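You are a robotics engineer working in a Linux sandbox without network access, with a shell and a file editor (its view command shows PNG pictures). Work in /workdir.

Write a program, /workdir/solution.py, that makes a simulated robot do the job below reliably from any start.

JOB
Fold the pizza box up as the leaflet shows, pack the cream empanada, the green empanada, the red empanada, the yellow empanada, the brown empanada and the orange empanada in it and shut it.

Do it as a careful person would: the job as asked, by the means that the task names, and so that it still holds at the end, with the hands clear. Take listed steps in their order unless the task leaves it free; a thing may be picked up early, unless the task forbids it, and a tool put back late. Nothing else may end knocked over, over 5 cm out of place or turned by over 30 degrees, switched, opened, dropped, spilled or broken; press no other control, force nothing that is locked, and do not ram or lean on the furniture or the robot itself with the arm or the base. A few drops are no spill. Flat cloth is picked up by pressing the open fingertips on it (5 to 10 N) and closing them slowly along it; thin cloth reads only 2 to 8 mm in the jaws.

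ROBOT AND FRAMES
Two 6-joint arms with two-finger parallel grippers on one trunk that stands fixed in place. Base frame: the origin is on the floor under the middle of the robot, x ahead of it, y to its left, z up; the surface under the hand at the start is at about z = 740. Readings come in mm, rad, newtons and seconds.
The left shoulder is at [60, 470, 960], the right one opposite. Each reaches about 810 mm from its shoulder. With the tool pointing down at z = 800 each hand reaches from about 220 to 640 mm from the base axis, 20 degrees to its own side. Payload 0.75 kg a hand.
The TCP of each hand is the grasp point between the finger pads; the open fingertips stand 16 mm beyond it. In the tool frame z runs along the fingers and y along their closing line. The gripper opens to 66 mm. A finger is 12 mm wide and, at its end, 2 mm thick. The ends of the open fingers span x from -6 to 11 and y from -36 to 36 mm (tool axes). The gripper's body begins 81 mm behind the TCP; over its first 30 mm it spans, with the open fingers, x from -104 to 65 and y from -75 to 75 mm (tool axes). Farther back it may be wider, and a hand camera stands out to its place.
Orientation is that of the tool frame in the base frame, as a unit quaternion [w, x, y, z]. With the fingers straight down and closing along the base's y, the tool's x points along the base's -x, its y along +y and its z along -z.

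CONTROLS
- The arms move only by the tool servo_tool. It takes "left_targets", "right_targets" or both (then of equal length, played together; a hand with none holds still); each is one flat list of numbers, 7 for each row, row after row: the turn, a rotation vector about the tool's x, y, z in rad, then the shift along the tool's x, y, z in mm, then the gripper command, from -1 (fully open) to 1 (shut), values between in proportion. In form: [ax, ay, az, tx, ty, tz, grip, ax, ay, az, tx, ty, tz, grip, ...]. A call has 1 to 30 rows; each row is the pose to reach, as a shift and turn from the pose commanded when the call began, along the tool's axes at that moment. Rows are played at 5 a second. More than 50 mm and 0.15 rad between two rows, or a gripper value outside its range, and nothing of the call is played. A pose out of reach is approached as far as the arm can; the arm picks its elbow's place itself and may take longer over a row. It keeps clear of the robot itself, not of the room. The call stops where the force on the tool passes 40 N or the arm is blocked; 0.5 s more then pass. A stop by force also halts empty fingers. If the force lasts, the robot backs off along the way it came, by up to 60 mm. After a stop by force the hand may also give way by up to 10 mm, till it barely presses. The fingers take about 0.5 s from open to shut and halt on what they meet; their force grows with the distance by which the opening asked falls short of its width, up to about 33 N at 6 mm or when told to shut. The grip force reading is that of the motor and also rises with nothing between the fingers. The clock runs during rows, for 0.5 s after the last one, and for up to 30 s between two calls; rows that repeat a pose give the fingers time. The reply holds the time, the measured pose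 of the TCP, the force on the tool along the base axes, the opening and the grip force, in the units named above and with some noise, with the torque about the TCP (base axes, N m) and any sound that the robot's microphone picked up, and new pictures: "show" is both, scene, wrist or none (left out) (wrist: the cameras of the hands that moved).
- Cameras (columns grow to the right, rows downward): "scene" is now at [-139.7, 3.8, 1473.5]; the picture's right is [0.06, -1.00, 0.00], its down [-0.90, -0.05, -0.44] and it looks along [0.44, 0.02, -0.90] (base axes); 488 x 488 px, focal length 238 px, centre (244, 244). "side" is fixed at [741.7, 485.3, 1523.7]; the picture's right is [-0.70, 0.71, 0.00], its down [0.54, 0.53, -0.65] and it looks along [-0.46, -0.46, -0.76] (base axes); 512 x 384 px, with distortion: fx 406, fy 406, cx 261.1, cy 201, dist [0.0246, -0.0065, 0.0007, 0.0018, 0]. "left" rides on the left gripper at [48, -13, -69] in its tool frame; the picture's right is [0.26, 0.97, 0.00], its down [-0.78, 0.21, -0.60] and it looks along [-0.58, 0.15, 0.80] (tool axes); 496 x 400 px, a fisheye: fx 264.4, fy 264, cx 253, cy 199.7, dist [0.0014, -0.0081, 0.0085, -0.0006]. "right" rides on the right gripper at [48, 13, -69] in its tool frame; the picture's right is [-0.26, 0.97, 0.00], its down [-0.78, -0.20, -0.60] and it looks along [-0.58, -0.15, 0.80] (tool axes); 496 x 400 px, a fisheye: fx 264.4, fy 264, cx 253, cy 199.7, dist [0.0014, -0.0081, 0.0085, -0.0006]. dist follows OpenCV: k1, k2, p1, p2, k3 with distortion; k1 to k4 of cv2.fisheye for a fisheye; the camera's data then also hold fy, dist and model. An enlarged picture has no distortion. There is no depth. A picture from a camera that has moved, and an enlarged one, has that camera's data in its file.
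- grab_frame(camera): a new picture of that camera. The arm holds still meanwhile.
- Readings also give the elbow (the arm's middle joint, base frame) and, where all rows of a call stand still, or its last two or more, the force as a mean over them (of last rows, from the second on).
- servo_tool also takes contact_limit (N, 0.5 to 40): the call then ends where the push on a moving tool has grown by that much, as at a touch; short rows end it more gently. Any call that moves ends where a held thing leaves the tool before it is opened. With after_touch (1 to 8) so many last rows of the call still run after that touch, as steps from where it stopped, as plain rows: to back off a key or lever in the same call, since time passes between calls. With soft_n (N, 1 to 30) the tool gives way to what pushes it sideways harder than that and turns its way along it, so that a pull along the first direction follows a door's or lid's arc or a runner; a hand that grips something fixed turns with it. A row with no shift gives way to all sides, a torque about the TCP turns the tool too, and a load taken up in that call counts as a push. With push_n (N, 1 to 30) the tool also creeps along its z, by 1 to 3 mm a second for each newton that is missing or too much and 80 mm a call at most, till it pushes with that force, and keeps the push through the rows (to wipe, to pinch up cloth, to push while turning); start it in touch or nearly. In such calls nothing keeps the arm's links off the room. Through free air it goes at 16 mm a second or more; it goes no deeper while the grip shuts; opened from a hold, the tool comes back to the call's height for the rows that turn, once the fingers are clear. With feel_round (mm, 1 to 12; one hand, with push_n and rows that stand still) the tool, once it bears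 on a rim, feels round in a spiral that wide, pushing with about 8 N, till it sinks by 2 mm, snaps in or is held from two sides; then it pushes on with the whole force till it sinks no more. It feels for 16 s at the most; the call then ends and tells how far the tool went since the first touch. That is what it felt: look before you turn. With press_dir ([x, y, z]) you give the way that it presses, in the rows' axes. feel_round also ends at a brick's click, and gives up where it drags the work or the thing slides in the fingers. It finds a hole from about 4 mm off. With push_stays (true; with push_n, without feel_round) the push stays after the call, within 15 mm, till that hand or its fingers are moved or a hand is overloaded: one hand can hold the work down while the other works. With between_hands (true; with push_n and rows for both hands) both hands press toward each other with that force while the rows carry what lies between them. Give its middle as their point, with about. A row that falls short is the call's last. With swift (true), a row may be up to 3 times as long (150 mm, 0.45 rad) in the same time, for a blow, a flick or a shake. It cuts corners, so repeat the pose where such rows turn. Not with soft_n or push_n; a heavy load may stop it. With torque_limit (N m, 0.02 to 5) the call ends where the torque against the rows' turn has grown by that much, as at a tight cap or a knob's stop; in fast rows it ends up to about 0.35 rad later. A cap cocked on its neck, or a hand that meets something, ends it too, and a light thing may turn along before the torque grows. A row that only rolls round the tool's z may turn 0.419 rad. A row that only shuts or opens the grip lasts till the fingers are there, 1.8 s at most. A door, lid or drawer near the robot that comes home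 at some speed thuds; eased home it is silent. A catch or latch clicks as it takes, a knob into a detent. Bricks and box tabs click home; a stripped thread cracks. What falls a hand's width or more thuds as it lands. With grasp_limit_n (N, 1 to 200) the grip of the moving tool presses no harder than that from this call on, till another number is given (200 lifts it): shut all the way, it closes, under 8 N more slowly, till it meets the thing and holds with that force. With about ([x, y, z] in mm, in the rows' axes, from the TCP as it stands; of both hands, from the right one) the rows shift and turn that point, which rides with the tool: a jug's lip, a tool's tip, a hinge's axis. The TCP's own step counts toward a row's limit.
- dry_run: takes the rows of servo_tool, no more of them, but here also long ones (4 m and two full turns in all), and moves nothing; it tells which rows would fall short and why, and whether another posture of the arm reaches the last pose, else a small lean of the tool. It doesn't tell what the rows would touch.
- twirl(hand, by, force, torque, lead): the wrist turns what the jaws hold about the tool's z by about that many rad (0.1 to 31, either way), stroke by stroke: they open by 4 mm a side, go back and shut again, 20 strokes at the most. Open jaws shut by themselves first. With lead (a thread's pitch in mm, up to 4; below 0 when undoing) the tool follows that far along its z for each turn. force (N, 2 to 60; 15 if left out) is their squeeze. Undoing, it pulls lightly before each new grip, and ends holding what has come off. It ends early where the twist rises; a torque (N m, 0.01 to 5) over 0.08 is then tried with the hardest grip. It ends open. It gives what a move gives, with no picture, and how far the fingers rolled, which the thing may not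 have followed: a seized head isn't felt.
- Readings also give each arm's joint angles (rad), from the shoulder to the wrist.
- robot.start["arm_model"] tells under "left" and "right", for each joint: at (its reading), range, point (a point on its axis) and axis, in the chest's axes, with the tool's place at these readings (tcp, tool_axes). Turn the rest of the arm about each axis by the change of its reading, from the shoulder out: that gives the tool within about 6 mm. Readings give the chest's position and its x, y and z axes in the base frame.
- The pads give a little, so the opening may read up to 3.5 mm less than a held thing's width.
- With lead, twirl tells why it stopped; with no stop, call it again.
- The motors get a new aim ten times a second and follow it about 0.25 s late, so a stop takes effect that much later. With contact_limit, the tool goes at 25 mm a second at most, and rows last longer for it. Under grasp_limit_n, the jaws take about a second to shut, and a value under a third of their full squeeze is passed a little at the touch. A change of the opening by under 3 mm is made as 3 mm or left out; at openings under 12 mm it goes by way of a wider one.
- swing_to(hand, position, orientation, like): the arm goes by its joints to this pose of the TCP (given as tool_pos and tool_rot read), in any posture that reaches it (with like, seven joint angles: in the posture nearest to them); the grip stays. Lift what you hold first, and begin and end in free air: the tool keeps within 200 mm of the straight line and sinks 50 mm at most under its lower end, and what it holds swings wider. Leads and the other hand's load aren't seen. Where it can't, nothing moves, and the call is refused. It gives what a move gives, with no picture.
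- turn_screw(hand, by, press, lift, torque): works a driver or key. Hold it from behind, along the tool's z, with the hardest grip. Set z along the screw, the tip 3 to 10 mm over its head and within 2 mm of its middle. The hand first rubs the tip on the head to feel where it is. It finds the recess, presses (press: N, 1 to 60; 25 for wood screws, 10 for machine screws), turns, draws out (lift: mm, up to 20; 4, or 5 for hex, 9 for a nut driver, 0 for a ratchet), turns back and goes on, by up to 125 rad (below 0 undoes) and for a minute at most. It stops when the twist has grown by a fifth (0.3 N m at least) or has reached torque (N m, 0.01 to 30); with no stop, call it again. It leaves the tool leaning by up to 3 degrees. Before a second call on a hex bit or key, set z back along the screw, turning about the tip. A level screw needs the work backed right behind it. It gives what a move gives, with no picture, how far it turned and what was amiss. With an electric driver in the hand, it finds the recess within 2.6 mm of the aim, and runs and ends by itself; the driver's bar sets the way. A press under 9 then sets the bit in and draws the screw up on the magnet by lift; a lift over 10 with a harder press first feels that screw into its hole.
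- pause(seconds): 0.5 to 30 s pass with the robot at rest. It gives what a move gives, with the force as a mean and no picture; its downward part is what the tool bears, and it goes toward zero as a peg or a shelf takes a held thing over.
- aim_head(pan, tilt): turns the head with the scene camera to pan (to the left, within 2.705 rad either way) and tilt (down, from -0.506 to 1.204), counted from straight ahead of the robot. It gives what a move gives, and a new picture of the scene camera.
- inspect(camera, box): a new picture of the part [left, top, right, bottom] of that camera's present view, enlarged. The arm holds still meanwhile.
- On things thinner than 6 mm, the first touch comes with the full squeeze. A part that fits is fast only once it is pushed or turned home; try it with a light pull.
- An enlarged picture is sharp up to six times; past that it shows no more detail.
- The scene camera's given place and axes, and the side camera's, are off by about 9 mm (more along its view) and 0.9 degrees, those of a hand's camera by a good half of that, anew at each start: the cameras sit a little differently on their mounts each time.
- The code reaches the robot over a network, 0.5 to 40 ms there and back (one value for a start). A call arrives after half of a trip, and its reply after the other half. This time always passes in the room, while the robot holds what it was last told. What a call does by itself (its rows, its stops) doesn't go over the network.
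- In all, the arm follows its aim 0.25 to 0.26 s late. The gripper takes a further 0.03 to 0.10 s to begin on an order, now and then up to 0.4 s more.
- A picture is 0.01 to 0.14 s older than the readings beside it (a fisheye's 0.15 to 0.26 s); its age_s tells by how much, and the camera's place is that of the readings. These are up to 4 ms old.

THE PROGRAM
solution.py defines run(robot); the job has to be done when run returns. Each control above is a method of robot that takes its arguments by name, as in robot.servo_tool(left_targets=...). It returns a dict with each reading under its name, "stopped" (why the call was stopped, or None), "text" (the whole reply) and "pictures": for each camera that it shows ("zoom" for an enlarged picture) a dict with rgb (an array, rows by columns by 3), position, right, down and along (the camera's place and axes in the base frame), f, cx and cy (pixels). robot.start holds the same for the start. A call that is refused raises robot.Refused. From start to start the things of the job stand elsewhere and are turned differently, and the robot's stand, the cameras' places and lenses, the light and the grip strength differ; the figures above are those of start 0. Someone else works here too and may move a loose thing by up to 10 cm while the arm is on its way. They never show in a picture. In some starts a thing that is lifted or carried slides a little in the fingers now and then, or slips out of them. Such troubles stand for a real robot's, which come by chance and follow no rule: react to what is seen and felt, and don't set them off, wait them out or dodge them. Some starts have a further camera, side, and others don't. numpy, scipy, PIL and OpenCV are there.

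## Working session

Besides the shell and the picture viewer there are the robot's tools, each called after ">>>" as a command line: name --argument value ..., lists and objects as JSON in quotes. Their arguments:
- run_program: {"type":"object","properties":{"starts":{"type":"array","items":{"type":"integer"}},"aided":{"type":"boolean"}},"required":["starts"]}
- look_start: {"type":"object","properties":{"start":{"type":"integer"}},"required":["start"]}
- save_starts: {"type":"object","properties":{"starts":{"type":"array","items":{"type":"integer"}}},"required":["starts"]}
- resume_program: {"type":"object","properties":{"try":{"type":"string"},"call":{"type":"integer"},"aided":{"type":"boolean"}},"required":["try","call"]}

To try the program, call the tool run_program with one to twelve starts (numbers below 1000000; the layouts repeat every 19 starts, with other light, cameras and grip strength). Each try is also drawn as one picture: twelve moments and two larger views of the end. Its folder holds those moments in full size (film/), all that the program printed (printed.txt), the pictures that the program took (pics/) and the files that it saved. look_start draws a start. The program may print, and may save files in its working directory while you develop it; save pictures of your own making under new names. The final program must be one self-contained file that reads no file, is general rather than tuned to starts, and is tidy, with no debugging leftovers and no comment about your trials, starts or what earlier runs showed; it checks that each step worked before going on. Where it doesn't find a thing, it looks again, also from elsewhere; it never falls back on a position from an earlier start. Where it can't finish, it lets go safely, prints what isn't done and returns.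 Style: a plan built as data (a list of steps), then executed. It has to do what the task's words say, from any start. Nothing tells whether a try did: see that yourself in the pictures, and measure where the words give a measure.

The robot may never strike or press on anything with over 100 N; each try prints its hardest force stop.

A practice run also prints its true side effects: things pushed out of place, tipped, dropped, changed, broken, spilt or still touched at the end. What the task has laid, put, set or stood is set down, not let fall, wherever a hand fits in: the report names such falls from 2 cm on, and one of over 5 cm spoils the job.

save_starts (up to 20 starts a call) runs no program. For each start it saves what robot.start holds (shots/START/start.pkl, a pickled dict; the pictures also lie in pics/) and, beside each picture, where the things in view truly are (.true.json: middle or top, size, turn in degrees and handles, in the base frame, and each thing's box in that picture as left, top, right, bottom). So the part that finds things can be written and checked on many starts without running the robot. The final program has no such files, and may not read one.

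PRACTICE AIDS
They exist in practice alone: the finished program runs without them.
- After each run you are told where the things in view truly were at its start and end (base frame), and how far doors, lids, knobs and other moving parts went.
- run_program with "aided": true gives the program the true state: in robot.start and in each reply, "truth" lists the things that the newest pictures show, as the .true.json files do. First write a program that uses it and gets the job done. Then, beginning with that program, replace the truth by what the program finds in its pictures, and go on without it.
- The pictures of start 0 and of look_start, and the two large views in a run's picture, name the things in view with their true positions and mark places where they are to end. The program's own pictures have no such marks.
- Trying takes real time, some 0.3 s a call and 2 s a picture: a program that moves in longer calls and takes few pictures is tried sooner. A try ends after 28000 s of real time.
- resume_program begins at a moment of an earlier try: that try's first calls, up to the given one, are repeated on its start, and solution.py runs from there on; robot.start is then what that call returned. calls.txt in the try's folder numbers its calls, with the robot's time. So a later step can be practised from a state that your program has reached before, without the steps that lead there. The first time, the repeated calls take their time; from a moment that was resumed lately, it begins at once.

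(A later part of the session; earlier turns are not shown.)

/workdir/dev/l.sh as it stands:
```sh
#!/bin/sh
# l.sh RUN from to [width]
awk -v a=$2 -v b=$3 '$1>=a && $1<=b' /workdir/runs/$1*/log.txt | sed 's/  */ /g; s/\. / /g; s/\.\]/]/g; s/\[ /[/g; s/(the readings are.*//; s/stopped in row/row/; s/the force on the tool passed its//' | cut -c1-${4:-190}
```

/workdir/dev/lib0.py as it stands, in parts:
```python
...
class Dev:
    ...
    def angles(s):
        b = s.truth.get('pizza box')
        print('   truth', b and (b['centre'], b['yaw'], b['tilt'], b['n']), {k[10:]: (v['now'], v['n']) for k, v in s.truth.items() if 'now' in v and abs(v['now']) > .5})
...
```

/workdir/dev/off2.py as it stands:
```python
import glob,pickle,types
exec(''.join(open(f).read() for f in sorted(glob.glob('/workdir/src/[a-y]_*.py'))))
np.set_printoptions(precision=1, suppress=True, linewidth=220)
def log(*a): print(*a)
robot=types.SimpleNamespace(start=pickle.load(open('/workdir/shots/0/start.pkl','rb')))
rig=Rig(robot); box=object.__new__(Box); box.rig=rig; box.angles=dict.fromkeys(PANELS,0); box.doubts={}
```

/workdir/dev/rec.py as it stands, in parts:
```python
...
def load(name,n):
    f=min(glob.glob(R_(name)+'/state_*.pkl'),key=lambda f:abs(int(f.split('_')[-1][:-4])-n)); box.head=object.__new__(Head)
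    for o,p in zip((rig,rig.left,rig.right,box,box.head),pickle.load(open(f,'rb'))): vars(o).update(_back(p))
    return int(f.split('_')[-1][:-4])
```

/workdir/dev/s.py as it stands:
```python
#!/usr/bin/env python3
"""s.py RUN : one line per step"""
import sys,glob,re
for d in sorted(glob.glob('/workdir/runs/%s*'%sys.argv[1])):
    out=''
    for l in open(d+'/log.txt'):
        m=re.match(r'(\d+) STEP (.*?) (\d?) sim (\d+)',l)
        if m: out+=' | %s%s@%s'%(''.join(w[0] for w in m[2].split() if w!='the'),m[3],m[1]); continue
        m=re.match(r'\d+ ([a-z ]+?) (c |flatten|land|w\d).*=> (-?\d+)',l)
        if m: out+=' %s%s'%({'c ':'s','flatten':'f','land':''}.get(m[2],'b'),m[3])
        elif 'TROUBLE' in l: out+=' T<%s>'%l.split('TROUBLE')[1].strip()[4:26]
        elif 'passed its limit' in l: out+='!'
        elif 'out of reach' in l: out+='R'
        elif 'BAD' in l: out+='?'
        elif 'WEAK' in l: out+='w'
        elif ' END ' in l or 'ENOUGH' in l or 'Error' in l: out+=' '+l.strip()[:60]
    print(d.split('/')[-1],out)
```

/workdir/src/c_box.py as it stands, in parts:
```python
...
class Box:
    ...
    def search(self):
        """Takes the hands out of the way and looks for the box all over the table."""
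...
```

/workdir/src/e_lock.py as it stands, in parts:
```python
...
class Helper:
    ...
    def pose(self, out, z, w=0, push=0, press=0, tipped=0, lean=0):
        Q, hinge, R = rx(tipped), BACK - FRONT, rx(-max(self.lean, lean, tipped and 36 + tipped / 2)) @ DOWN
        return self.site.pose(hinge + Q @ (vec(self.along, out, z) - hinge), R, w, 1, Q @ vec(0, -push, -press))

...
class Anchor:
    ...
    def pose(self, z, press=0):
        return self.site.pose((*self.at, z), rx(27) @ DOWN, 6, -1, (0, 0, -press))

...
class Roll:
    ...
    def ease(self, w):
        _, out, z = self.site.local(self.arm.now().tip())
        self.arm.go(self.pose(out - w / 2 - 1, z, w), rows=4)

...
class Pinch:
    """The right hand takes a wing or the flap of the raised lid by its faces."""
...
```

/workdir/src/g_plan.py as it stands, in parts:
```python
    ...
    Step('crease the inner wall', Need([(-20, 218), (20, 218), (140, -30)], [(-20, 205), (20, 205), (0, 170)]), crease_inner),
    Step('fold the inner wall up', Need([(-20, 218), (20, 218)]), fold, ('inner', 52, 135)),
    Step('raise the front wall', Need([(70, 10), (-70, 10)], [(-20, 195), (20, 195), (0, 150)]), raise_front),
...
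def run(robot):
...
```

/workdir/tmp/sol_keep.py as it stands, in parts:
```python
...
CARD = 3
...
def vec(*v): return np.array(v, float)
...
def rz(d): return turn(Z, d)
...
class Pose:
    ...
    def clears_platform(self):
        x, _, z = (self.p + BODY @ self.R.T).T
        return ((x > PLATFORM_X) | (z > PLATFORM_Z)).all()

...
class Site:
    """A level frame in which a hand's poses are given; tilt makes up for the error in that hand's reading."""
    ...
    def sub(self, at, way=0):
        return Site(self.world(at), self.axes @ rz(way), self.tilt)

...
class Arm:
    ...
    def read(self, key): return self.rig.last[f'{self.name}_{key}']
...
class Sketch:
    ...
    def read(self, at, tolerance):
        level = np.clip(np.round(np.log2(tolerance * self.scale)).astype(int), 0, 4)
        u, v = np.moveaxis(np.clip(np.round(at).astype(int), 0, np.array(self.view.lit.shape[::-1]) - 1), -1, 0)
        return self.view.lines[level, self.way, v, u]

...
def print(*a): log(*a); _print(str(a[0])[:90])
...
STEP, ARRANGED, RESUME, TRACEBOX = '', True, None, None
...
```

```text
truly, parts that move: pizza box wall top turns from 90 (shut) to 0 (open) degrees: 0 at the start, -1.1 to 83.2 on the way, 81.4 at the end; pizza box inner wall turns from 90 (shut) to 0 (open) degrees: 0 at the start, 0 to 135 on the way, 97.6 at the end; pizza box front wall turns from 90 (shut) to 0 (open) degrees: -0 at the start, -9.1 to 91.4 on the way, 89.5 at the end; pizza box right front ear turns from 90 (shut) to 0 (open) degrees: -0 at the start, -27.9 to 144.4 on the way, 89.6 at the end; pizza box left front ear turns from 90 (shut) to 0 (open) degrees: -0 at the start, -75.8 to 139.4 on the way, 89.6 at the end; pizza box right side turns from 90 (shut) to 0 (open) degrees: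 0 at the start, -0.1 to 147.8 on the way, 89.9 at the end; pizza box left side turns from 90 (shut) to 0 (open) degrees: 0 at the start, -0.1 to 160.1 on the way, 88.8 at the end; pizza box lid flap turns from 90 (shut) to 0 (open) degrees: 0 at the start, 0 to 122.5 on the way, 61.1 at the end
Stopped, because the back wall does not stay up. Not done: raise the back wall; slide the 
4 troubles

start 83: the program ran to its end; ended at 1807 s after 1231 calls; force stops 1, the hardest at 41 N; side effects: none; picture: runs/147_start83/film.png
truly, at the start (base frame, mm): pizza box middle [482.0, -236.0, 741.0], turned -160.0 degrees; empanada middle [377.0, 183.0, 754.0], turned -141.0 degrees; pizza box inside top [483.0, -237.0, 743.0], turned -160.0 degrees; empanada middle [458.0, 239.0, 754.0], turned -151.0 degrees; empanada middle [421.0, 119.0, 754.0], turned -148.0 degrees; empanada middle [503.0, 175.0, 754.0], turned -138.0 degrees; empanada middle [466.0, 55.0, 754.0], turned -140.0 degrees; empanada middle [547.0, 111.0, 754.0], turned -149.0 degrees; baking sheet middle [461.0, 148.0, 744.0], turned -145.0 degrees; pizza box right front ear middle [318.0, -155.0, 741.0], turned to -0.0 degrees (shut 90.0, open 0.0); pizza box front wall middle [437.0, -113.0, 741.0], turned to -0.0 degrees (shut 90.0, open 0.0); pizza box wall top middle [427.0, -87.0, 741.0], turned to 0.0 degrees (shut 90.0, open 0.0); pizza box right side middle [364.0, -279.0, 741.0], turned to 0.0 degrees (shut 90.0, open 0.0); pizza box inner wall middle [418.0, -62.0, 741.0], turned to 0.0 degrees (shut 90.0, open 0.0); pizza box left front ear middle [554.0, -68.0, 741.0], turned to -0.0 degrees (shut 90.0, open 0.0); pizza box right back ear middle [410.0, -401.0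, 741.0], turned to 0.0 degrees (shut 90.0, open 0.0)
truly, at the end (base frame, mm): pizza box middle [322.0, -107.0, 741.0], turned -174.0 degrees; empanada middle [375.0, -143.0, 753.0], turned -78.0 degrees; pizza box inside top [322.0, -109.0, 743.0], turned -174.0 degrees; empanada middle [279.0, -162.0, 753.0], turned 100.0 degrees; empanada middle [330.0, -157.0, 753.0], turned 97.0 degrees; empanada middle [368.0, -61.0, 753.0], turned 94.0 degrees; empanada middle [317.0, -67.0, 753.0], turned -83.0 degrees; empanada middle [268.0, -80.0, 753.0], turned 98.0 degrees; baking sheet middle [462.0, 150.0, 744.0], turned -145.0 degrees
truly, parts that move: pizza box right front ear turns from 90 (shut) to 0 (open) degrees: -0 at the start, -13.4 to 137.7 on the way, 89.6 at the end; pizza box front wall turns from 90 (shut) to 0 (open) degrees: -0 at the start, -4.5 to 90.7 on the way, 89.5 at the end; pizza box wall top turns from 90 (shut) to 0 (open) degrees: 0 at the start, -0.1 to 84.2 on the way, 82.3 at the end; pizza box right side turns from 90 (shut) to 0 (open) degrees: 0 at the start, -0.1 to 141.6 on the way, 89.5 at the end; pizza box inner wall turns from 90 (shut) to 0 (open) degrees: 0 at the start, 0 to 133 on the way, 96.8 at the end; pizza box left front ear turns from 90 (shut) to 0 (open) degrees: -0 at the start, -67.1 to 140.2 on the way, 89.6 at the end; pizza box right back ear turns from 90 (shut) to 0 (open) degrees: 0 at the start, -12.1 to 172 on the way, 89.6 at the end; pizza box right lid wing turns from 90 (shut) to 0 (open) degrees: 0 at the start, 0 to 157.7 on the way, 92.4 at the end
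0 troubles

start 92: the program ran to its end; ended at 1769 s after 1190 calls; force stops 3, the hardest at 47 N; side effects: none; picture: runs/147_start92/film.png
truly, at the start (base frame, mm): pizza box middle [378.0, -296.0, 741.0], turned 151.0 degrees; empanada middle [421.0, 47.0, 754.0], turned 6.0 degrees; pizza box inside top [377.0, -298.0, 743.0], turned 151.0 degrees; empanada middle [323.0, 44.0, 754.0], turned -4.0 degrees; empanada middle [419.0, 125.0, 754.0], turned -1.0 degrees; empanada middle [320.0, 122.0, 754.0], turned 9.0 degrees; empanada middle [416.0, 203.0, 754.0], turned 7.0 degrees; empanada middle [318.0, 200.0, 754.0], turned -2.0 degrees; pizza box right front ear middle [332.0, -120.0, 741.0], turned to -0.0 degrees (shut 90.0, open 0.0); pizza box front wall middle [441.0, -182.0, 741.0], turned to -0.0 degrees (shut 90.0, open 0.0); pizza box right side middle [268.0, -236.0, 741.0], turned to 0.0 degrees (shut 90.0, open 0.0); pizza box wall top middle [454.0, -158.0, 741.0], turned to 0.0 degrees (shut 90.0, open 0.0); pizza box inner wall middle [467.0, -134.0, 741.0], turned to 0.0 degrees (shut 90.0, open 0.0); baking sheet middle [370.0, 122.0, 744.0], turned 2.0 degrees; pizza box left front ear middle [552.0, -241.0, 741.0], turned to -0.0 degrees (shut 90.0, open 0.0); pizza box right back ear middle [206.0, -350.0, 741.0], turned to 0.0 degrees (shut 90.0, open 0.0)
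truly, at the end (base frame, mm): pizza box middle [338.0, -120.0, 741.0], turned -176.0 degrees; empanada middle [390.0, -160.0, 753.0], turned 93.0 degrees; pizza box inside top [338.0, -122.0, 743.0], turned -176.0 degrees; empanada middle [288.0, -169.0, 753.0], turned -86.0 degrees; empanada middle [339.0, -163.0, 753.0], turned 97.0 degrees; empanada middle [390.0, -80.0, 753.0], turned -88.0 degrees; empanada middle [338.0, -79.0, 753.0], turned -86.0 degrees; empanada middle [285.0, -82.0, 753.0], turned -83.0 degrees; right succulent trough middle [535.0, 635.0, 798.0], turned -90.0 degrees; baking sheet middle [369.0, 122.0, 744.0], turned 2.0 degrees
truly, parts that move: pizza box right front ear turns from 90 (shut) to 0 (open) degrees: -0 at the start, -40.8 to 129.3 on the way, 89.6 at the end; pizza box front wall turns from 90 (shut) to 0 (open) degrees: -0 at the start, -6.7 to 90.6 on the way, 89.5 at the end; pizza box right side turns from 90 (shut) to 0 (open) degrees: 0 at the start, -0.1 to 151.7 on the way, 89.6 at the end; pizza box wall top turns from 90 (shut) to 0 (open) degrees: 0 at the start, 0 to 83.1 on the way, 80.8 at the end; pizza box inner wall turns from 90 (shut) to 0 (open) degrees: 0 at the start, 0 to 128.7 on the way, 98.2 at the end; pizza box left front ear turns from 90 (shut) to 0 (open) degrees: -0 at the start, -52.5 to 134.5 on the way, 89.6 at the end; pizza box right back ear turns from 90 (shut) to 0 (open) degrees: 0 at the start, -41.3 to 172 on the way, 89.6 at the end; pizza box left lid wing turns from 90 (shut) to 0 (open) degrees: 0 at the start, 0 to 156.9 on the way, 91.9 at the end
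0 troubles
```

```bash
cd /workdir; cat > dev/t.py <<'E'
#!/usr/bin/env python3
"""t.py RUN : only the steps with trouble"""
import sys,subprocess,re
for l in subprocess.run(['python3','/workdir/dev/s.py',sys.argv[1]],capture_output=True,text=True).stdout.splitlines():
    p=l.split(' | '); print(p[0].split('start')[1],' | '.join(re.sub(r' \d+ END.*','',s) for s in p[1:] if re.search(r'T<|[!R]|\?\?|@\d+.*w\b',re.sub(r' \d+ END.*','',s)) or len(re.findall(r' [sfb]?-?\d+',re.sub(r' \d+ END.*','',s)))>3))
E
python3 dev/t.py 147
```

```text
66  rfs@78 s25 s38 f72 f89 | rns@267 s34 f64 f69 f88 | rfwo@562! T<front wall has fallen > | rfwo1@600 T<front wall has fallen > | rfwo2@650 T<fingers have missed th> | rfwo3@694? T<fingers have missed th>
68  rfs@77 s25 s33 f72 f91 | tnbei@339RR 67 | pye@933 T<yellow empanada has sl>
69  rfs@106 s31! f56 f75! f93 | rns@261 s31 f59 f79 f89 | pce@891RR | sl@1078??
70  lfbe@22ww s9 s29 | rfs@146 s25 s36! f60 f77! T<far side does not stay> | rns@390 s32 f64 f73 f87 | ciw@625 s3 s4 T<ound no way there; not> | bbwu@923w T<back crease has not gi> | bbwu1@979!!? T<back crease has not gi> | bbwu2@1017!!!? T<back crease has not gi> | bbwu3@1054!!? T<back crease has not gi>
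71  rfs@149 s28 f63! f87 | ciw@479! s16 | bfwu@763R T<fingers have missed th>R | bfwu1@772R T<fingers have missed th>R | bfwu2@787RR T<fingers have missed th>R | bfwu3@800 T<far wing is out of rea>R
72  rfs@109 s24 s40 f73 f89 | rns@278! s30 f68 f84
74  rfs@76 s21 s46 f77 f91 | rns@258 s28! f69 f81 f90 | pbe@981 T<brown empanada is out > | pbe1@983 T<brown empanada is out > | pbe2@986 T<brown empanada is out > | pbe3@989 T<brown empanada is out >R
75  rfs@79 s28 f64 f78 f93 | rns@243 s32 f63 f79 f87 | tfbei@407w T<box is not where it wa> | pce@897 T<cream empanada has sli> | pce1@913 T<cream empanada has sli> | pce2@931 T<cream empanada has sli> | pce3@949 T<cream empanada has sli>
76  rfs@75 s28 f62!? f86 | lnfe@153 s6 s8R s20 | rns@268 s28 f62 f74 f82 | tnbei@371R 71 | sl@1013??? T<lid does not come down> | sl1@1073? T<lid does not come down> | sl2@1114 T<lid does not come down> | sl3@1155?? T<lid does not come down>
80  rfs@79 s24 s42 f80 f93 | rns@262! s14 s32 f65 f85 | rbw@872 T<back wall does not sta> | rbw1@888 T<back wall does not sta> | rbw2@904 T<back wall does not sta> | rbw3@920 T<back wall does not sta>
83  rns@330! s35 f67 f82 | rbw@911R
92  rfs@114 s21 s29 f58! f79 f90 | rns@317! s29! f61 f77 f88
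```

```bash
cd /workdir; sh dev/l.sh 147_start66 500 700 170 | grep -v -E "track" | sed 's/ fbe.*//' | tail -48
```

```text
516 look right 0.59 [1.4 4.2 -0.8] [-2.3 -2.4 3.6]
516 measure inner 52/50
516 inner c -1.5:1.11 w66 g9 F8,23 |4 w-1 g10 F15,24 |10 w-1 g11 F16,27 |19 w-1 g12 F14,28 |30 w-3 g9 F7,18 |44 w-19 g0 F4,22 => 52 [366 -267 -3 t0] fs=85 ns=85 top=4 inn
516 STEP raise the front wall sim 801 real 1418 [366 -267 -3 t0] fs=85 ns=85 top=4 inner=50 ffe=68 nfe=74
521 look right 0.61 [1.7 3.7 -0.2] [-2.5 -1.9 3.9]
529 arranged [353.8 -219.3 -3.3] strain 0.0 crowd 0.0
533 look right 0.60 [0.8 3.8 -0.8] [-2.3 -2.3 3.7]
547 look left 0.57 [-4.4 0.6 -2.2] [-0.6 -2.5 1.8]
562 look right 0.60 [2.9 2.4 -1.4] [-2.2 -2 3.4]
562 measure front 35/36 inner 54/50 ffe 65/68 nfe 73/75
562 STEP roll the front wall over sim 860 real 1527 [351 -216 -2 t0] fs=76 ns=80 front=36 top=4 inner=50 ffe=68 nfe=75
562 arranged [352.9 -219.4 -3.3] strain 0.9 crowd 0.0
566 look right 0.61 [0.1 2.2 -0.3] [-2 -2.7 4 ]
580 look left 0.57 [-5.5 0.4 -0.9] [-0.1 -2.5 2.3]
584 measure front 86/87 inner 56/50
587 measure front 85/81 inner 60/78
589 measure front 81/86 inner 65/75
591 measure front 88/92 inner 56/71
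592 ! row 2 (left hand):  limit at 40 N 
593 measure front 90/94 inner 109/59
599 look right 0.66 [-1.9 3.6 4.6] [-1.7 -1.8 4.2]
599 measure front 50/51 inner 87/93
599 TROUBLE the front wall has fallen back
600 STEP roll the front wall over 1 sim 914 real 1643 [350 -258 -2 t0] fs=75 ns=78 front=52 top=-7 inner=53 ffe=76 nfe=78
606 measure front 50/52 top 4/-7 inner 51/53
611 look right 0.62 [-0.7 1.7 -1.6] [-2.3 -2.8 3.9]
611 measure front 49/52 top 4/-7 inner 50/53
619 arranged [344.3 -213.1 -1.8] strain 0.0 crowd 0.0
623 look right 0.63 [0.3 1.2 -1 ] [-1.9 -2.8 4 ]
638 look left 0.54 [-5.5 1.2 -1.8] [-0.2 -2.7 2.1]
642 measure front 86/88 inner 116/52
649 look right 0.64 [-2.3 3.9 3.2] [-2 -1.9 4.4]
649 measure front 52/53 inner 83/91
649 TROUBLE the front wall has fallen back
650 STEP roll the front wall over 2 sim 986 real 1781 [339 -237 -1 t0] fs=75 ns=78 front=52 top=-7 inner=53 ffe=76 nfe=78
656 measure front 48/52 top 4/-7 inner 50/53
656 arranged [340.6 -240.2 -1.8] strain 1.3 crowd 0.0
661 look right 0.64 [-0.9 -0.3 -1.4] [-1.9 -3 4.2]
661 measure front 50/52 top 3/-7 inner 50/53
675 look left 0.56 [-6.6 1 -0.5] [-0.4 -2.6 2.2]
679 measure front 86/87 inner 56/52
682 measure front 87/90 inner 116/63
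688 look right 0.64 [-1.2 2.6 1.5] [-2.2 -2.1 4.2]
688 measure front 96/90 inner 121/63
692 TROUBLE the fingers have missed the front wall
694 STEP roll the front wall over 3 sim 1056 real 1917 [340 -271 -1 t0] fs=74 ns=78 front=39 top=-5 inner=54 ffe=68 nfe=75
```

```bash
cd /workdir; for r in runs/14[57]_*; do echo -n "${r#runs/14?_start}: "; awk '/STEP roll the front wall over  /{p=1;next} /STEP/{p=0} p&&/measure/{sub(/.*measure front /,""); gsub(/ BAD/,""); sub(/ inner /,","); sub(/ top [^ ,]*/,""); printf "%s  ", $0} p&&/passed its/{printf "! "} p&&/click/{printf "click "}' $r/log.txt; echo; done
```

```text
62: 84/86,80/79  86/86,85/89  86/87,90/94  89/89,109/113  89/90,121/122  581    ! stopped in row 3 (right hand): the held thing left the tool; the commanded pose is now the measured one  click 88/90  
84: 86/86,71/75  86/86,81/88  88/88,86/93  89/89,108/111  89/90,122/121  713    ! stopped in row 3 (right hand): the held thing left the tool; the commanded pose is now the measured one  click 88/90  
66: 86/87,56/50  85/81,60/78  81/86,65/75  88/92,56/71  ! 90/94,109/59  50/51,87/93  
68: 88/89,76/80  89/90,87/94  90/91,93/96  91/91,99/101  88/90,113/117  click 88/89  
69: 85/85,56/51  85/84,81/82  86/86,90/91  88/87,103/105  88/90,120/121  click 88/89  
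70: 82/85,72/74  88/89,69/72  90/92,79/81  91/91,85/87  91/91,89/91  90/91,110/110  88/90,123/122  click 88/90  
71: 86/87,72/76  90/86,84/92  88/87,88/96  89/89,105/111  88/90,122/122  657    ! stopped in row 3 (right hand): the held thing left the tool; the commanded pose is now the measured one  click 88/90  
72: 80/84,78/76  90/91,71/74  90/90,74/78  90/91,86/90  90/91,87/92  91/91,107/106  89/90,124/121  click 88/89  
74: 82/86,75/81  90/91,71/80  90/89,87/97  91/90,101/106  89/90,107/114  click 90/90  
75: 84/86,57/56  90/89,77/86  90/90,87/92  90/91,94/98  90/91,103/103  88/90,121/120  627    ! stopped in row 3 (right hand): the held thing left the tool; the commanded pose is now the measured one  click 90/89  
76: 82/87,75/77  90/91,68/74  91/92,72/78  92/92,80/84  88/89,86/91  88/89,90/96  89/90,117/117  87/90,125/125  click 88/90  
80: 81/84,81/78  88/90,75/78  88/90,84/90  89/91,89/93  88/91,95/99  91/91,103/106  88/90,121/122  click 89/90  
83: 83/84,74/73  86/87,75/76  91/90,87/93  93/91,97/101  91/89,107/107  89/90,114/117  click 89/89  
92: 87/87,68/73  86/86,79/85  87/86,88/94  92/91,103/104  91/89,110/109  89/90,115/118  click 88/90  
```

```bash
cd /workdir; cat dev/ov.py; python3 dev/ov.py 147_start66:593 147_start66:642 147_start66:682 144_start73:695 144_start73:699 144_start73:703
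```

```text
exec(open('/workdir/dev/rec.py').read())
ims=[]
for a in sys.argv[1:]:
    r,n=a.split(':'); run=R_(r)
    rec=[x for x in records(run) if x[0]=='fit' and x[1]==int(n)][-1]
    unknown=[name for name,(lo,hi) in rec[5].items() if hi-lo>24]
    k=sketch_of(run,rec[2],unknown); ims.append(overlay(k,'%s %.2f'%(a,k.match()),420)); print(a,k.c,rec[3][0],rec[6] and rec[6]['centre'],{n:round(v) for n,v in k.angles.items() if abs(v-rec[4][n])>3})
montage(ims,min(3,len(ims)))
147_start66:593 [ 353.8 -224.7  743.2] [ 352.5 -221.5  743. ] [352.0, -221.0, 741.0] {'far side': 78, 'near side': 80}
147_start66:642 [ 343.2 -213.5  743.2] [ 343.5 -213.7  743. ] [341.0, -210.0, 741.0] {'far side': 78, 'near side': 80}
147_start66:682 [ 341.9 -239.8  743.2] [ 341.9 -239.   743. ] [340.0, -236.0, 741.0] {'far side': 78, 'near side': 80}
144_start73:695 [ 346.  -245.6  743. ] [ 344.8 -235.8  743. ] [353.0, -236.0, 741.0] {'near side': 79}
144_start73:699 [ 346.4 -249.   742.8] [ 346.  -246.5  743. ] [353.0, -237.0, 741.0] {'near side': 80}
144_start73:703 [ 349.1 -250.7  743.1] [ 348.1 -247.2  743. ] [357.0, -252.0, 741.0] {'near side': 82}
```

View /workdir/tmp/m.png

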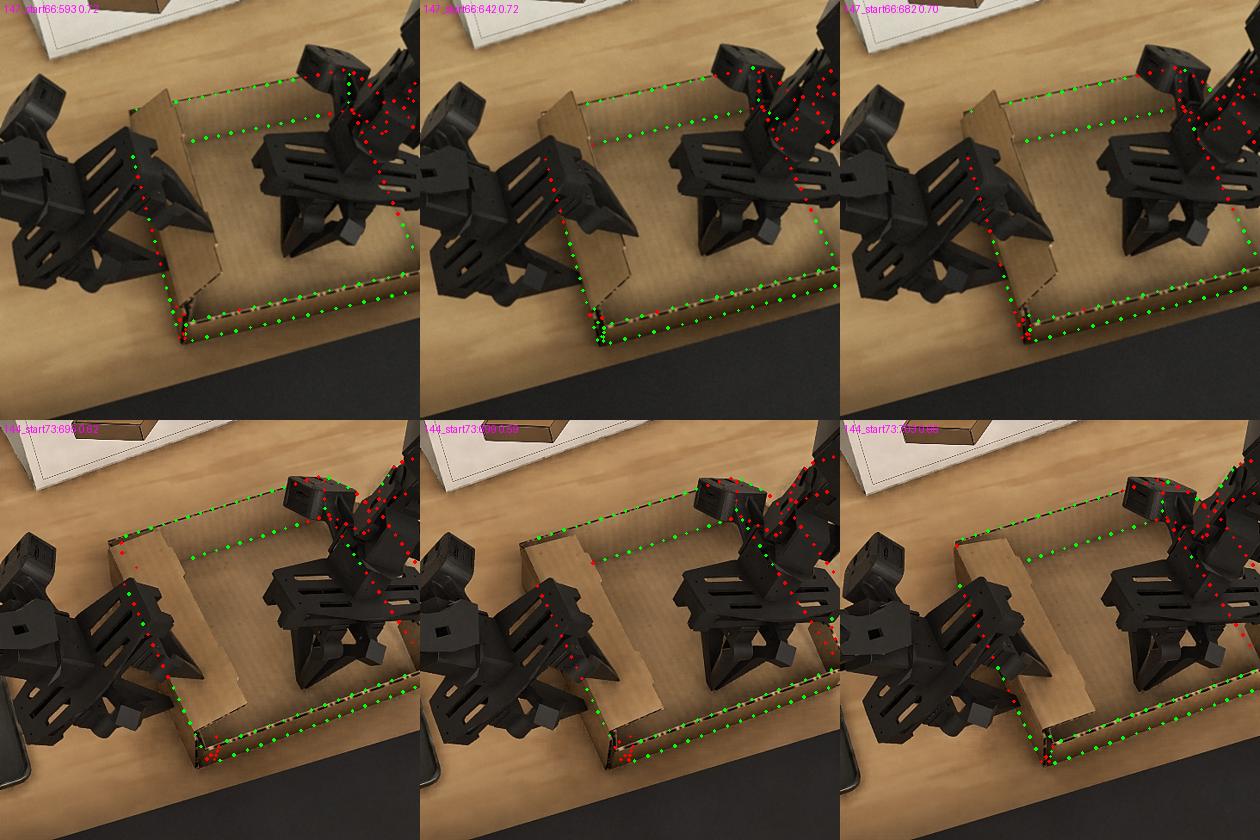

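```bash
cd /workdir; sed -i "s/('inner', 52, 135)/('inner', 62, 135)/" src/g_plan.py; sh dev/l.sh 147_start70 0 1020 200 | grep -E "STEP|arranged|TROUBLE|=>|limit|refused|WEAK" | sed -E 's/ sim [0-9]+ real [0-9]+//; s/ c .*=>/ s=>/; s/ flatten.*=>/ f=>/; s/ land.*=>/ =>/; s/ (fs|ns|ffe|nfe|fbe|nbe|top)=[-0-9]+.?//g; s/ crowd 0.0//; s/STEP //' | cut -c1-150 | awk '/arranged/{printf "  %s", $0; next}{printf "\n%s", $0}' | sed 's/ [0-9]* arranged//'
```

```text
2 find the blank [342 -364 -17 t0]
22 draw the blank clear of the sheet [342 -364 -17 t0]
22 make room beside the sheet [342 -364 -17 t0]
22 lift the far back ear [342 -364 -17 t0]
35 track 0.40 WEAK [332 -540] -16 err [-9 -67] 3.6
38 track 0.40 WEAK [332 -540] -16 err [-9 -67] 3.6  [321 -538.9 -22.4] strain 14.2
94 far back ear s=> 9 [326 -527 -22 t0]
118 far back ear s=> 29 [329 -528 -22 t0]
118 start the far side [329 -528 -22 t0]  [326.4 -530.4 -22.1] strain 11.8 crowd 1.2
146 far corner s=> 31 [325 -524 -19 t0]fbe=30
146 raise the far side [325 -524 -19 t0]fbe=30  [333.7 -538.4 -20.2] strain 1.4 crowd 8.3
187 far side s=> 25 [311 -550 -8 t0]fbe=29
210 far side s=> 36 [335 -538 -10 t0]fbe=29
220 ! row 1 (right hand):  limit at 40 N 
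226 far side 8,16 8,15 8,20 10,29 => 53 [316 -542 -5 t0]fbe=28
247 far side f=> 60 [306 -547 1 t0]fbe=22
266 far side f=> 77 [321 -544 2 t0]fbe=7
273 ! row 9 (right hand):  limit at 40 N 
279 far side 2,26 => 77 [336 -541 2 t0]fbe=7
279 TROUBLE the far side does not stay up
279 raise the far side 1 [336 -541 2 t0]fbe=7  [332 -543.8 -19.8] strain 1.1
317 far side f=> 92 [328 -541 -20 t0]ffe=-36
317 lift the near front ear [328 -541 -20 t0]ffe=-36  [377.5 -275.7 -18.4] strain 0.0
361 near front ear s=> 16 [377 -280 -19 t0]nfe=14
361 start the near side [377 -280 -19 t0]ffe=-36fbe=-36  [373.2 -282 -19 ] strain 0.0
390 near corner s=> 30 [385 -281 -18 t0]ns=14nfe=19
390 raise the near side [385 -281 -18 t0]ns=14nfe=19  [380.8 -282.3 -17.6] strain 0.0
418 near side s=> 32 [389 -281 -15 t0]ns=33fbe=-36'
436 near side f=> 64 [392 -287 -15 t0]ns=65fbe=-36'
454 near side f=> 73 [406 -284 -14 t0]ns=74fbe=-36'
472 near side f=> 87 [397 -278 -9 t0]ns=87fbe=-36'
472 turn the near front ear in [397 -278 -9 t0]ns=87nfe=-6nbe=-12  [392.7 -279.1 -8.6] strain 0.0
493 near front ear => 71
493 turn the near back ear in [396 -277 -9 t0]ns=85nfe=72nbe=-12  [422.8 -269.5 -21.4] strain 10.6 crowd 14.5
572 near back ear => 69
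572 turn the far back ear in [416 -264 -19 t0]ns=75nfe=72nbe=68  [360.2 -275.7 -17.3] strain 0.0
605 far back ear => 67
605 turn the far front ear in [363 -276 -18 t0]ns=75nfe=72nbe=68  [358.6 -278 -17.5] strain 0.0
625 far front ear => 74
625 crease the inner wall [360 -283 -18 t0]ns=75nfe=71nbe=68  [358.9 -283.7 -0.1] strain 1.5
663 inner s=> 3 [365 -290 0 t0]ns=75nfe=71
686 inner s=> 4 [369 -291 1 t0]ns=75 inner=2nfe=71
687 ! refused swing_to it found no way there; nothing moved
687 TROUBLE it found no way there; nothing moved
687 crease the inner wall 1 [369 -291 1 t0]ns=75 inner=2nfe=71nbe=68  [335.5 -277.1 2.4] strain 0.0
733 inner s=> 17 [342 -286 3 t0]ns=75 inner=19nfe=71
733 fold the inner wall up [342 -286 3 t0]ns=75 inner=19nfe=71nbe=68  [338.2 -287 3.2] strain 0.0
761 inner s=> 46 [344 -291 4 t0]ns=75inner=45nfe=71 nb
778 inner f=> 76 [344 -296 3 t0]ns=75inner=74nfe=72
778 raise the front wall [344 -296 3 t0]ns=75inner=74nfe=72nbe=68  [339.4 -296.5 3.3] strain 2.1
811 roll the front wall over [345 -297 3 t0]ns=75 front=34inner=74nfe=72nbe=68  [336.4 -226.7 3.6] strain 0.0
884 tuck the far back ear in [341 -217 3 t0]ns=89 front=90inner=97nfe=90nbe=68  [337.2 -218.8 3.2] strain 0.0
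903 far back ear => 89
903 tuck the near back ear in [347 -217 3 t0]ns=89 front=90inner=97nfe=90nbe=68  [342.8 -218.7 3.3] strain 1.3
923 near back ear => 96
923 bend the back wall up [335 -215 3 t0]ns=89 front=90inner=97nfe=90nbe=94  [313.5 -169.6 -3.7] strain 2.7
949 track 0.45 WEAK [314 -170] -4 err [-5.5 -1.6] 0.3
979 TROUBLE the back crease has not given
979 bend the back wall up 1 [318 -160 -4 t2]ns=89 front=90inner=97 back=12 lid=-3nfe=90nbe=93  [316.4 -162.1 -3.7] strain 2.3
999 ! row 2 (right hand):  limit at 42 N 
1004 ! row 2 (right hand):  limit at 44 N 
1017 TROUBLE the back crease has not given
1017 bend the back wall up 2 [326 -168 -5 t0]ns=89 front=90inner=98 back=19 lid=-14nfe=90nbe=93
```

View /workdir/runs/147_start70/film.png

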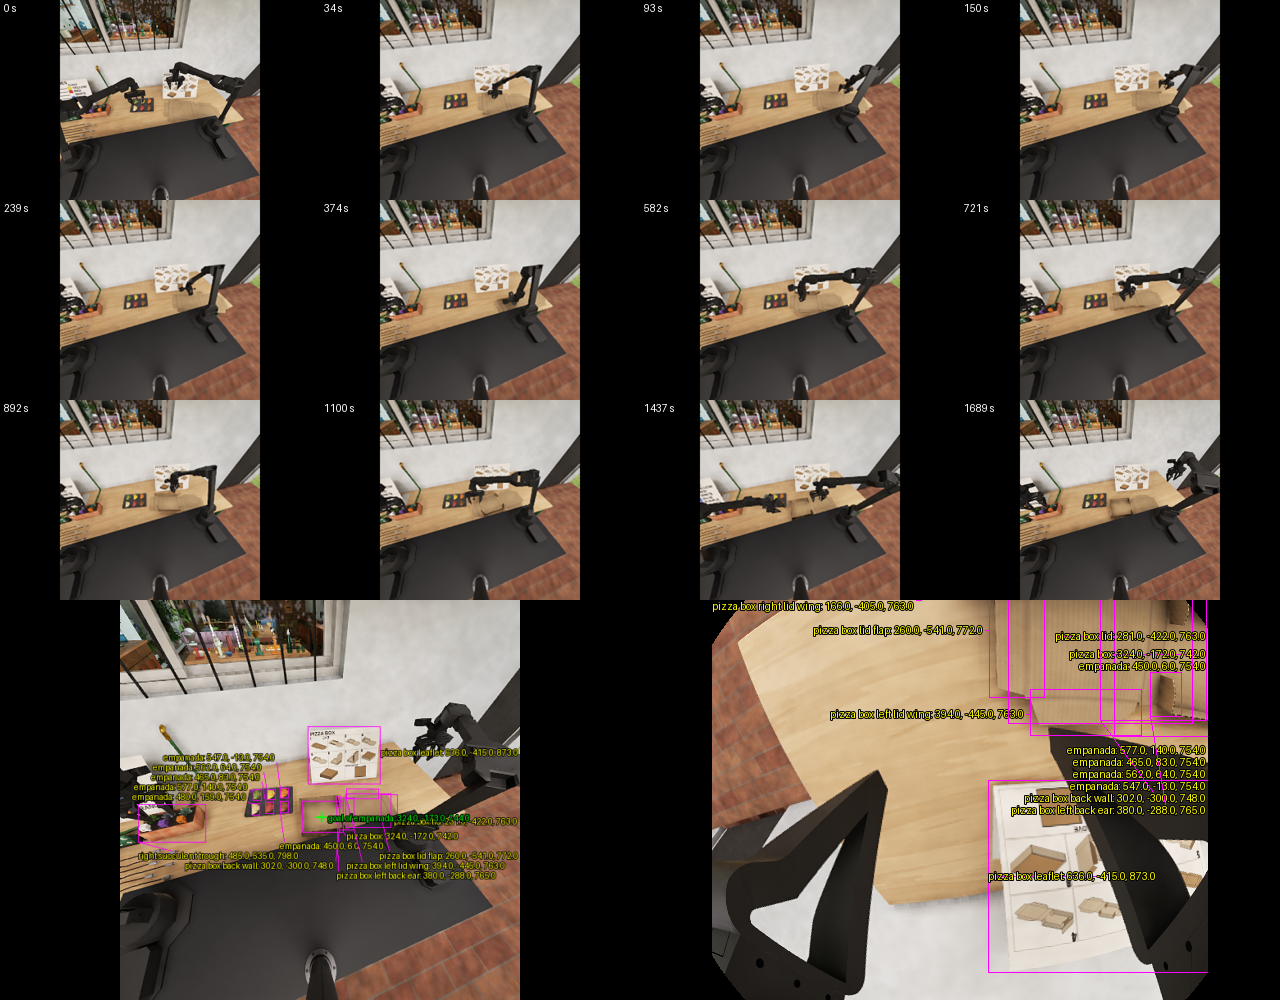

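```bash
cd /workdir; cat > dev/q.sh <<'E'
#!/bin/sh
sh /workdir/dev/l.sh $1 $2 $3 260 | grep -v -E "track 0\...? \[|look [a-z]* 0\...? \[" | sed -E "s/ sim [0-9]+ real [0-9]+//; s/ (fs|ns|ffe|nfe|fbe|nbe|top|front|inner)=[-0-9]+'?//g; s/ crowd 0.0//; s/STEP //; s/, approached as far as the arm can//; s/\(1 is at the shoulder\)//; s/; the commanded pose is now the measured one//; s/ t0\]/]/" | cut -c1-${4:-170}
E
sh dev/q.sh 147_start71 715 805; echo; sh dev/q.sh 147_start80 720 905
```

```text
733 measure nbe 96/94 ns 88/89
733 near back ear land 24-11 23-11 24-11 9+11 9+11 => 96
733 bend the back wall up [348 -221 3]
733 arranged [339.8 -220.8 2.7] strain 13.1
763 measure back 12/14
763 bend the far wing up [351 -231 3] back=14
763 arranged [343.2 -230.9 2.7] strain 0.0
768 measure back 12/14
769 ! right hand out of reach: row 10 (row 10: joint 5 at its end ; short by 6.0 mm and 0.052 rad)
771 TROUBLE the fingers have missed the far wing
772 ! right hand out of reach: row 8 (row 8: joint 2 at its end ; short by 12.0 mm and 0.0 rad)
772 bend the far wing up 1 [351 -230 3] back=12 lid=-3
778 measure fw 3/-0
778 arranged [343 -229.7 2.9] strain 0.0
783 measure fw 2/-0 back 10/12
784 ! right hand out of reach: row 11 (row 11: joint 5 at its end ; short by 10.0 mm and 0.087 rad)
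786 TROUBLE the fingers have missed the far wing
787 ! right hand out of reach: row 5 (row 5: joint 2 at its end ; short by 6.0 mm and 0.0 rad)
787 bend the far wing up 2 [351 -230 3 t1] back=10 lid=-4
791 measure fw 2/-0
791 arranged [342.8 -229.5 3 ] strain 0.0
796 measure fw 3/-0 back 8/11
797 ! right hand out of reach: row 10 (row 10: joint 5 at its end ; short by 5.0 mm and 0.035 rad)
798 ! right hand out of reach: row 7 (row 7: joint 2 at its end ; short by 6.0 mm and 0.017 rad)
799 TROUBLE the fingers have missed the far wing
800 ! right hand out of reach: row 6 (row 6: joint 2 at its end ; short by 13.0 mm and 0.0 rad)
800 bend the far wing up 3 [350 -230 3] back=9 lid=-4
804 measure fw 3/-0
804 arranged [342.7 -229.5 3 ] strain 0.0
804 TROUBLE the far wing is out of reach
804 Stopped, because the far wing is out of reach Not done: bend the far wing up; fold the far wing in; bend the near wing up; fold the near wing in; fold the flap in; ra
805 END [350 -230 3] back=9 lid=-4

728 measure nbe 93/92 ns 88/89
728 near back ear land 23-12 22-12 24-12 9+12 10+12 => 93
728 bend the back wall up [341 -212 -7]
740 arranged [377.5 -77.3 -6.1] strain 0.0
772 measure back 20/21
772 bend the far wing up [375 -80 -5] back=21
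772 arranged [374.1 -86 -4.6] strain 0.0
777 measure back 20/21
787 measure fw 53/55 back 18/19
787 far wing w3.1 g28 to 112 w2.1 g28 F[4 -0 -1] => 53 [404 -71 -9] fw=55 back=19
787 fold the far wing in [404 -71 -9] fw=55 back=17
787 arranged [404.2 -75.9 -9.4] strain 0.0
809 measure fw 93/95
809 far wing flatten to 162 d32 w12/12 g0 F 11,15 8,19 7,22 5,24 8,22 => 93 [406 -69 -10] fw=95 back=16 lid=-2
809 bend the near wing up [406 -69 -10] fw=95 back=16 lid=-2
820 arranged [410.7 -76.7 10.5] strain 0.4
825 measure back 14/17
835 measure nw 46/46 back 12/14
835 near wing w4.2 g28 to 112 w2.1 g28 F[-4 1 2] => 46 [371 -60 17] fw=95' nw=46 back=14
835 fold the near wing in [371 -60 17] fw=95 nw=46 back=16
835 arranged [370.9 -65.5 17.5] strain 0.8
857 measure nw 91/90
857 near wing flatten to 158 d29 w11/12 g2 F 16,25 14,26 15,27 16,25 15,24 => 91 [369 -62 17] fw=95' nw=90 back=10 lid=-2
857 fold the flap in [369 -62 17] fw=95 nw=90 back=10 lid=-2
857 arranged [369.1 -66.9 17.5] strain 0.0
862 measure back 8/10
872 measure flap 58/60 back 8/10
872 flap w2.1 g28 to 118 w2.1 g28 F[-3 -1 2] => 58 [368 -65 17] fw=95' nw=90 flap=60 back=10 lid=-3
872 raise the back wall [368 -65 17] fw=95 nw=90 flap=60 back=10 lid=-3
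872 arranged [368.2 -70.1 17.1] strain 0.0
876 measure back 8/10
888 measure back 10/12
888 TROUBLE the back wall does not stay up
888 raise the back wall 1 [358 -61 17] fw=95 nw=90 flap=62 back=12
889 arranged [358.5 -66.5 17.7] strain 0.0
894 measure back 10/12
904 measure back 10/12
904 TROUBLE the back wall does not stay up
904 raise the back wall 2 [349 -57 18] fw=95 nw=90 flap=62 back=12
905 arranged [349.3 -62.6 17.8] strain 0.0
```

```bash
cd /workdir; cat > tmp/o.py <<'E'
exec(open('/workdir/dev/rec.py').read())
from multiprocessing import Pool
load('147_start71',763); print(np.degrees(rig.right.error[3:]), Pinch(box,'far wing').ease, Pinch(box,'far wing').posture)
rig.right.error*=0
def one(a):
    name,back,x,y,yaw=a
    box.site=Site(vec(x,y,743),rz(yaw)); box.angles['back']=back
    try:
        p=Pinch(box,name); poses=[p.pose(0, 60, 55), *(p.pose(angle, CARD) for angle in range(40, 121, 20))]
        return ' %3d'%(100*p.arm.ease(poses)[0])+('*' if not all(q.clears_platform() for q in poses) else ' ')
    except Stuck: return '   - '
with Pool(8) as P:
  for name in ('far wing','near wing'):
    for back in (12,22):
        print(name,back,' x=330,370,410 | yaw -8,0,8,16')
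        for y in (-60,-140,-220,-280,-340):
            print(y,'|'.join(''.join(P.map(one,[(name,back,x,y,yaw) for x in (330,370,410)])) for yaw in (-8,0,8,16)))
E
python3 tmp/o.py; for s in 68 69 72 74 75 76 83 92; do grep -E "STEP (bend the far wing|fold the flap|slide the box)" runs/147_start$s/log.txt | sed -E 's/.*\[(.*) t.*back=([0-9]+).*/(\1) b\2/' | tr '\n' ' '; echo; done
```

```text
[ 3.9  2.  -1.2] -0.0037582917173419605 [-0.5  1.3  0.7  0.8  2.1  1.8]
far wing 12  x=330,370,410 | yaw -8,0,8,16
-60   48   40   30 |  33   22   12 |  16    0    - |   -    -    - 
-140   41   33   22 |  27   14    1 |   9    -    - |   -    -    - 
-220   31   21   11 |  15    1    - |  -7    -    - |   -    -    - 
-280   19    7   -8 |   0    -    - |   -    -    - |   -    -    - 
-340    1    -    - |   -    -    - |   -    -    - |   -    -    - 
far wing 22  x=330,370,410 | yaw -8,0,8,16
-60   61   57   46 |  50   38   22 |  30   19    - |   7    -    - 
-140   58   50   39 |  44   31   21 |  25   11    - |   0    -    - 
-220   44   37   26 |  29   24    3 |  17    -    - |   -    -    - 
-280   31   22   16 |  20    7    - |  -2    -    - |   -    -    - 
-340   18    9    - |   0    -    - |   -    -    - |   -    -    - 
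near wing 12  x=330,370,410 | yaw -8,0,8,16
-60    9*  16*  26*|  27*  27*  38 |  48   50   62 |  61   57   49 
-140   29*  24*  31*|  36*  43*  53 |  65   65   58 |  61   54   45 
-220   45*  48*  53*|  61*  66*  62 |  57   58   51 |  55   47   38 
-280   65*  68*  65*|  65*  61*  55 |  48   51   44 |  48   40   30 
-340   61*  61*  56*|  55*  52*  46 |  37   41   34 |  38   30   25 
near wing 22  x=330,370,410 | yaw -8,0,8,16
-60   -7*   4*  15*|  15*  27*  29 |  38   41   55 |  51   65   66 
-140   13*  20*  29*|  23*  32*  43 |  53   54   66 |  64   73   64 
-220   31*  34*  41*|  47*  53*  62 |  74   74   70 |  72   66   57 
-280   52*  54*  59*|  67*  73*  74 |  66   68   62 |  64   57   49 
-340   74*  76*  74*|  72*  68*  63 |  53   58   51 |  54   46   38 
(343 -127 1 t0] fs=89 ns=89 front=89) b20 (379 -320 10 t0] fs=89 ns=89 fw=97 nw=95 front=89) b17 (378 -325 10 t0] fs=89 ns=89 fw=97 nw=95 flap=57 front=89) b20 
(327 -140 -2 t0] fs=89 ns=89 front=89) b20 (475 -175 4 t0] fs=89 ns=89 fw=94 nw=89 front=89) b16 (475 -177 4 t0] fs=89 ns=89 fw=94 nw=89 flap=53 front=89) b26 
(351 -134 4 t0] fs=89 ns=89 front=89) b20 (457 -172 5 t0] fs=89 ns=89 fw=91 nw=91 front=89) b16 (454 -170 6 t0] fs=89 ns=89 fw=91 nw=91 flap=50 front=89) b20 
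(346 -135 3 t0] fs=89 ns=89 front=90) b21 (470 -173 3 t0] fs=89 ns=89 fw=92 nw=92 front=90) b17 (468 -175 4 t0] fs=89 ns=89 fw=92 nw=92 flap=57 front=90) b24 
(335 -187 2 t0] fs=89 ns=89 front=89) b20 (411 -315 7 t0] fs=89 ns=89 fw=92 nw=90 front=89) b16 (412 -317 7 t0] fs=89 ns=89 fw=92 nw=90 flap=52 front=89) b20 
(348 -116 1 t0] fs=89 ns=89 front=90) b20 (364 -233 18 t0] fs=89 ns=90 fw=94 nw=93 front=90) b16 (381 -230 15 t0] fs=89 ns=90 fw=94 nw=93 flap=49 front=90) b20 
(336 -127 5 t0] fs=89 ns=89 front=89) b20 (492 -156 -3 t0] fs=89 ns=89 fw=103 nw=93 front=89) b16 (489 -125 -2 t0] fs=89 ns=89 fw=103 nw=93 flap=53 front=89) b20 
(340 -132 7 t0] fs=90 ns=89 front=90) b20 (436 -282 5 t0] fs=90 ns=89 fw=92 nw=94 front=90) b14 (432 -283 7 t0] fs=90 ns=89 fw=92 nw=94 flap=48 front=90) b17 
```

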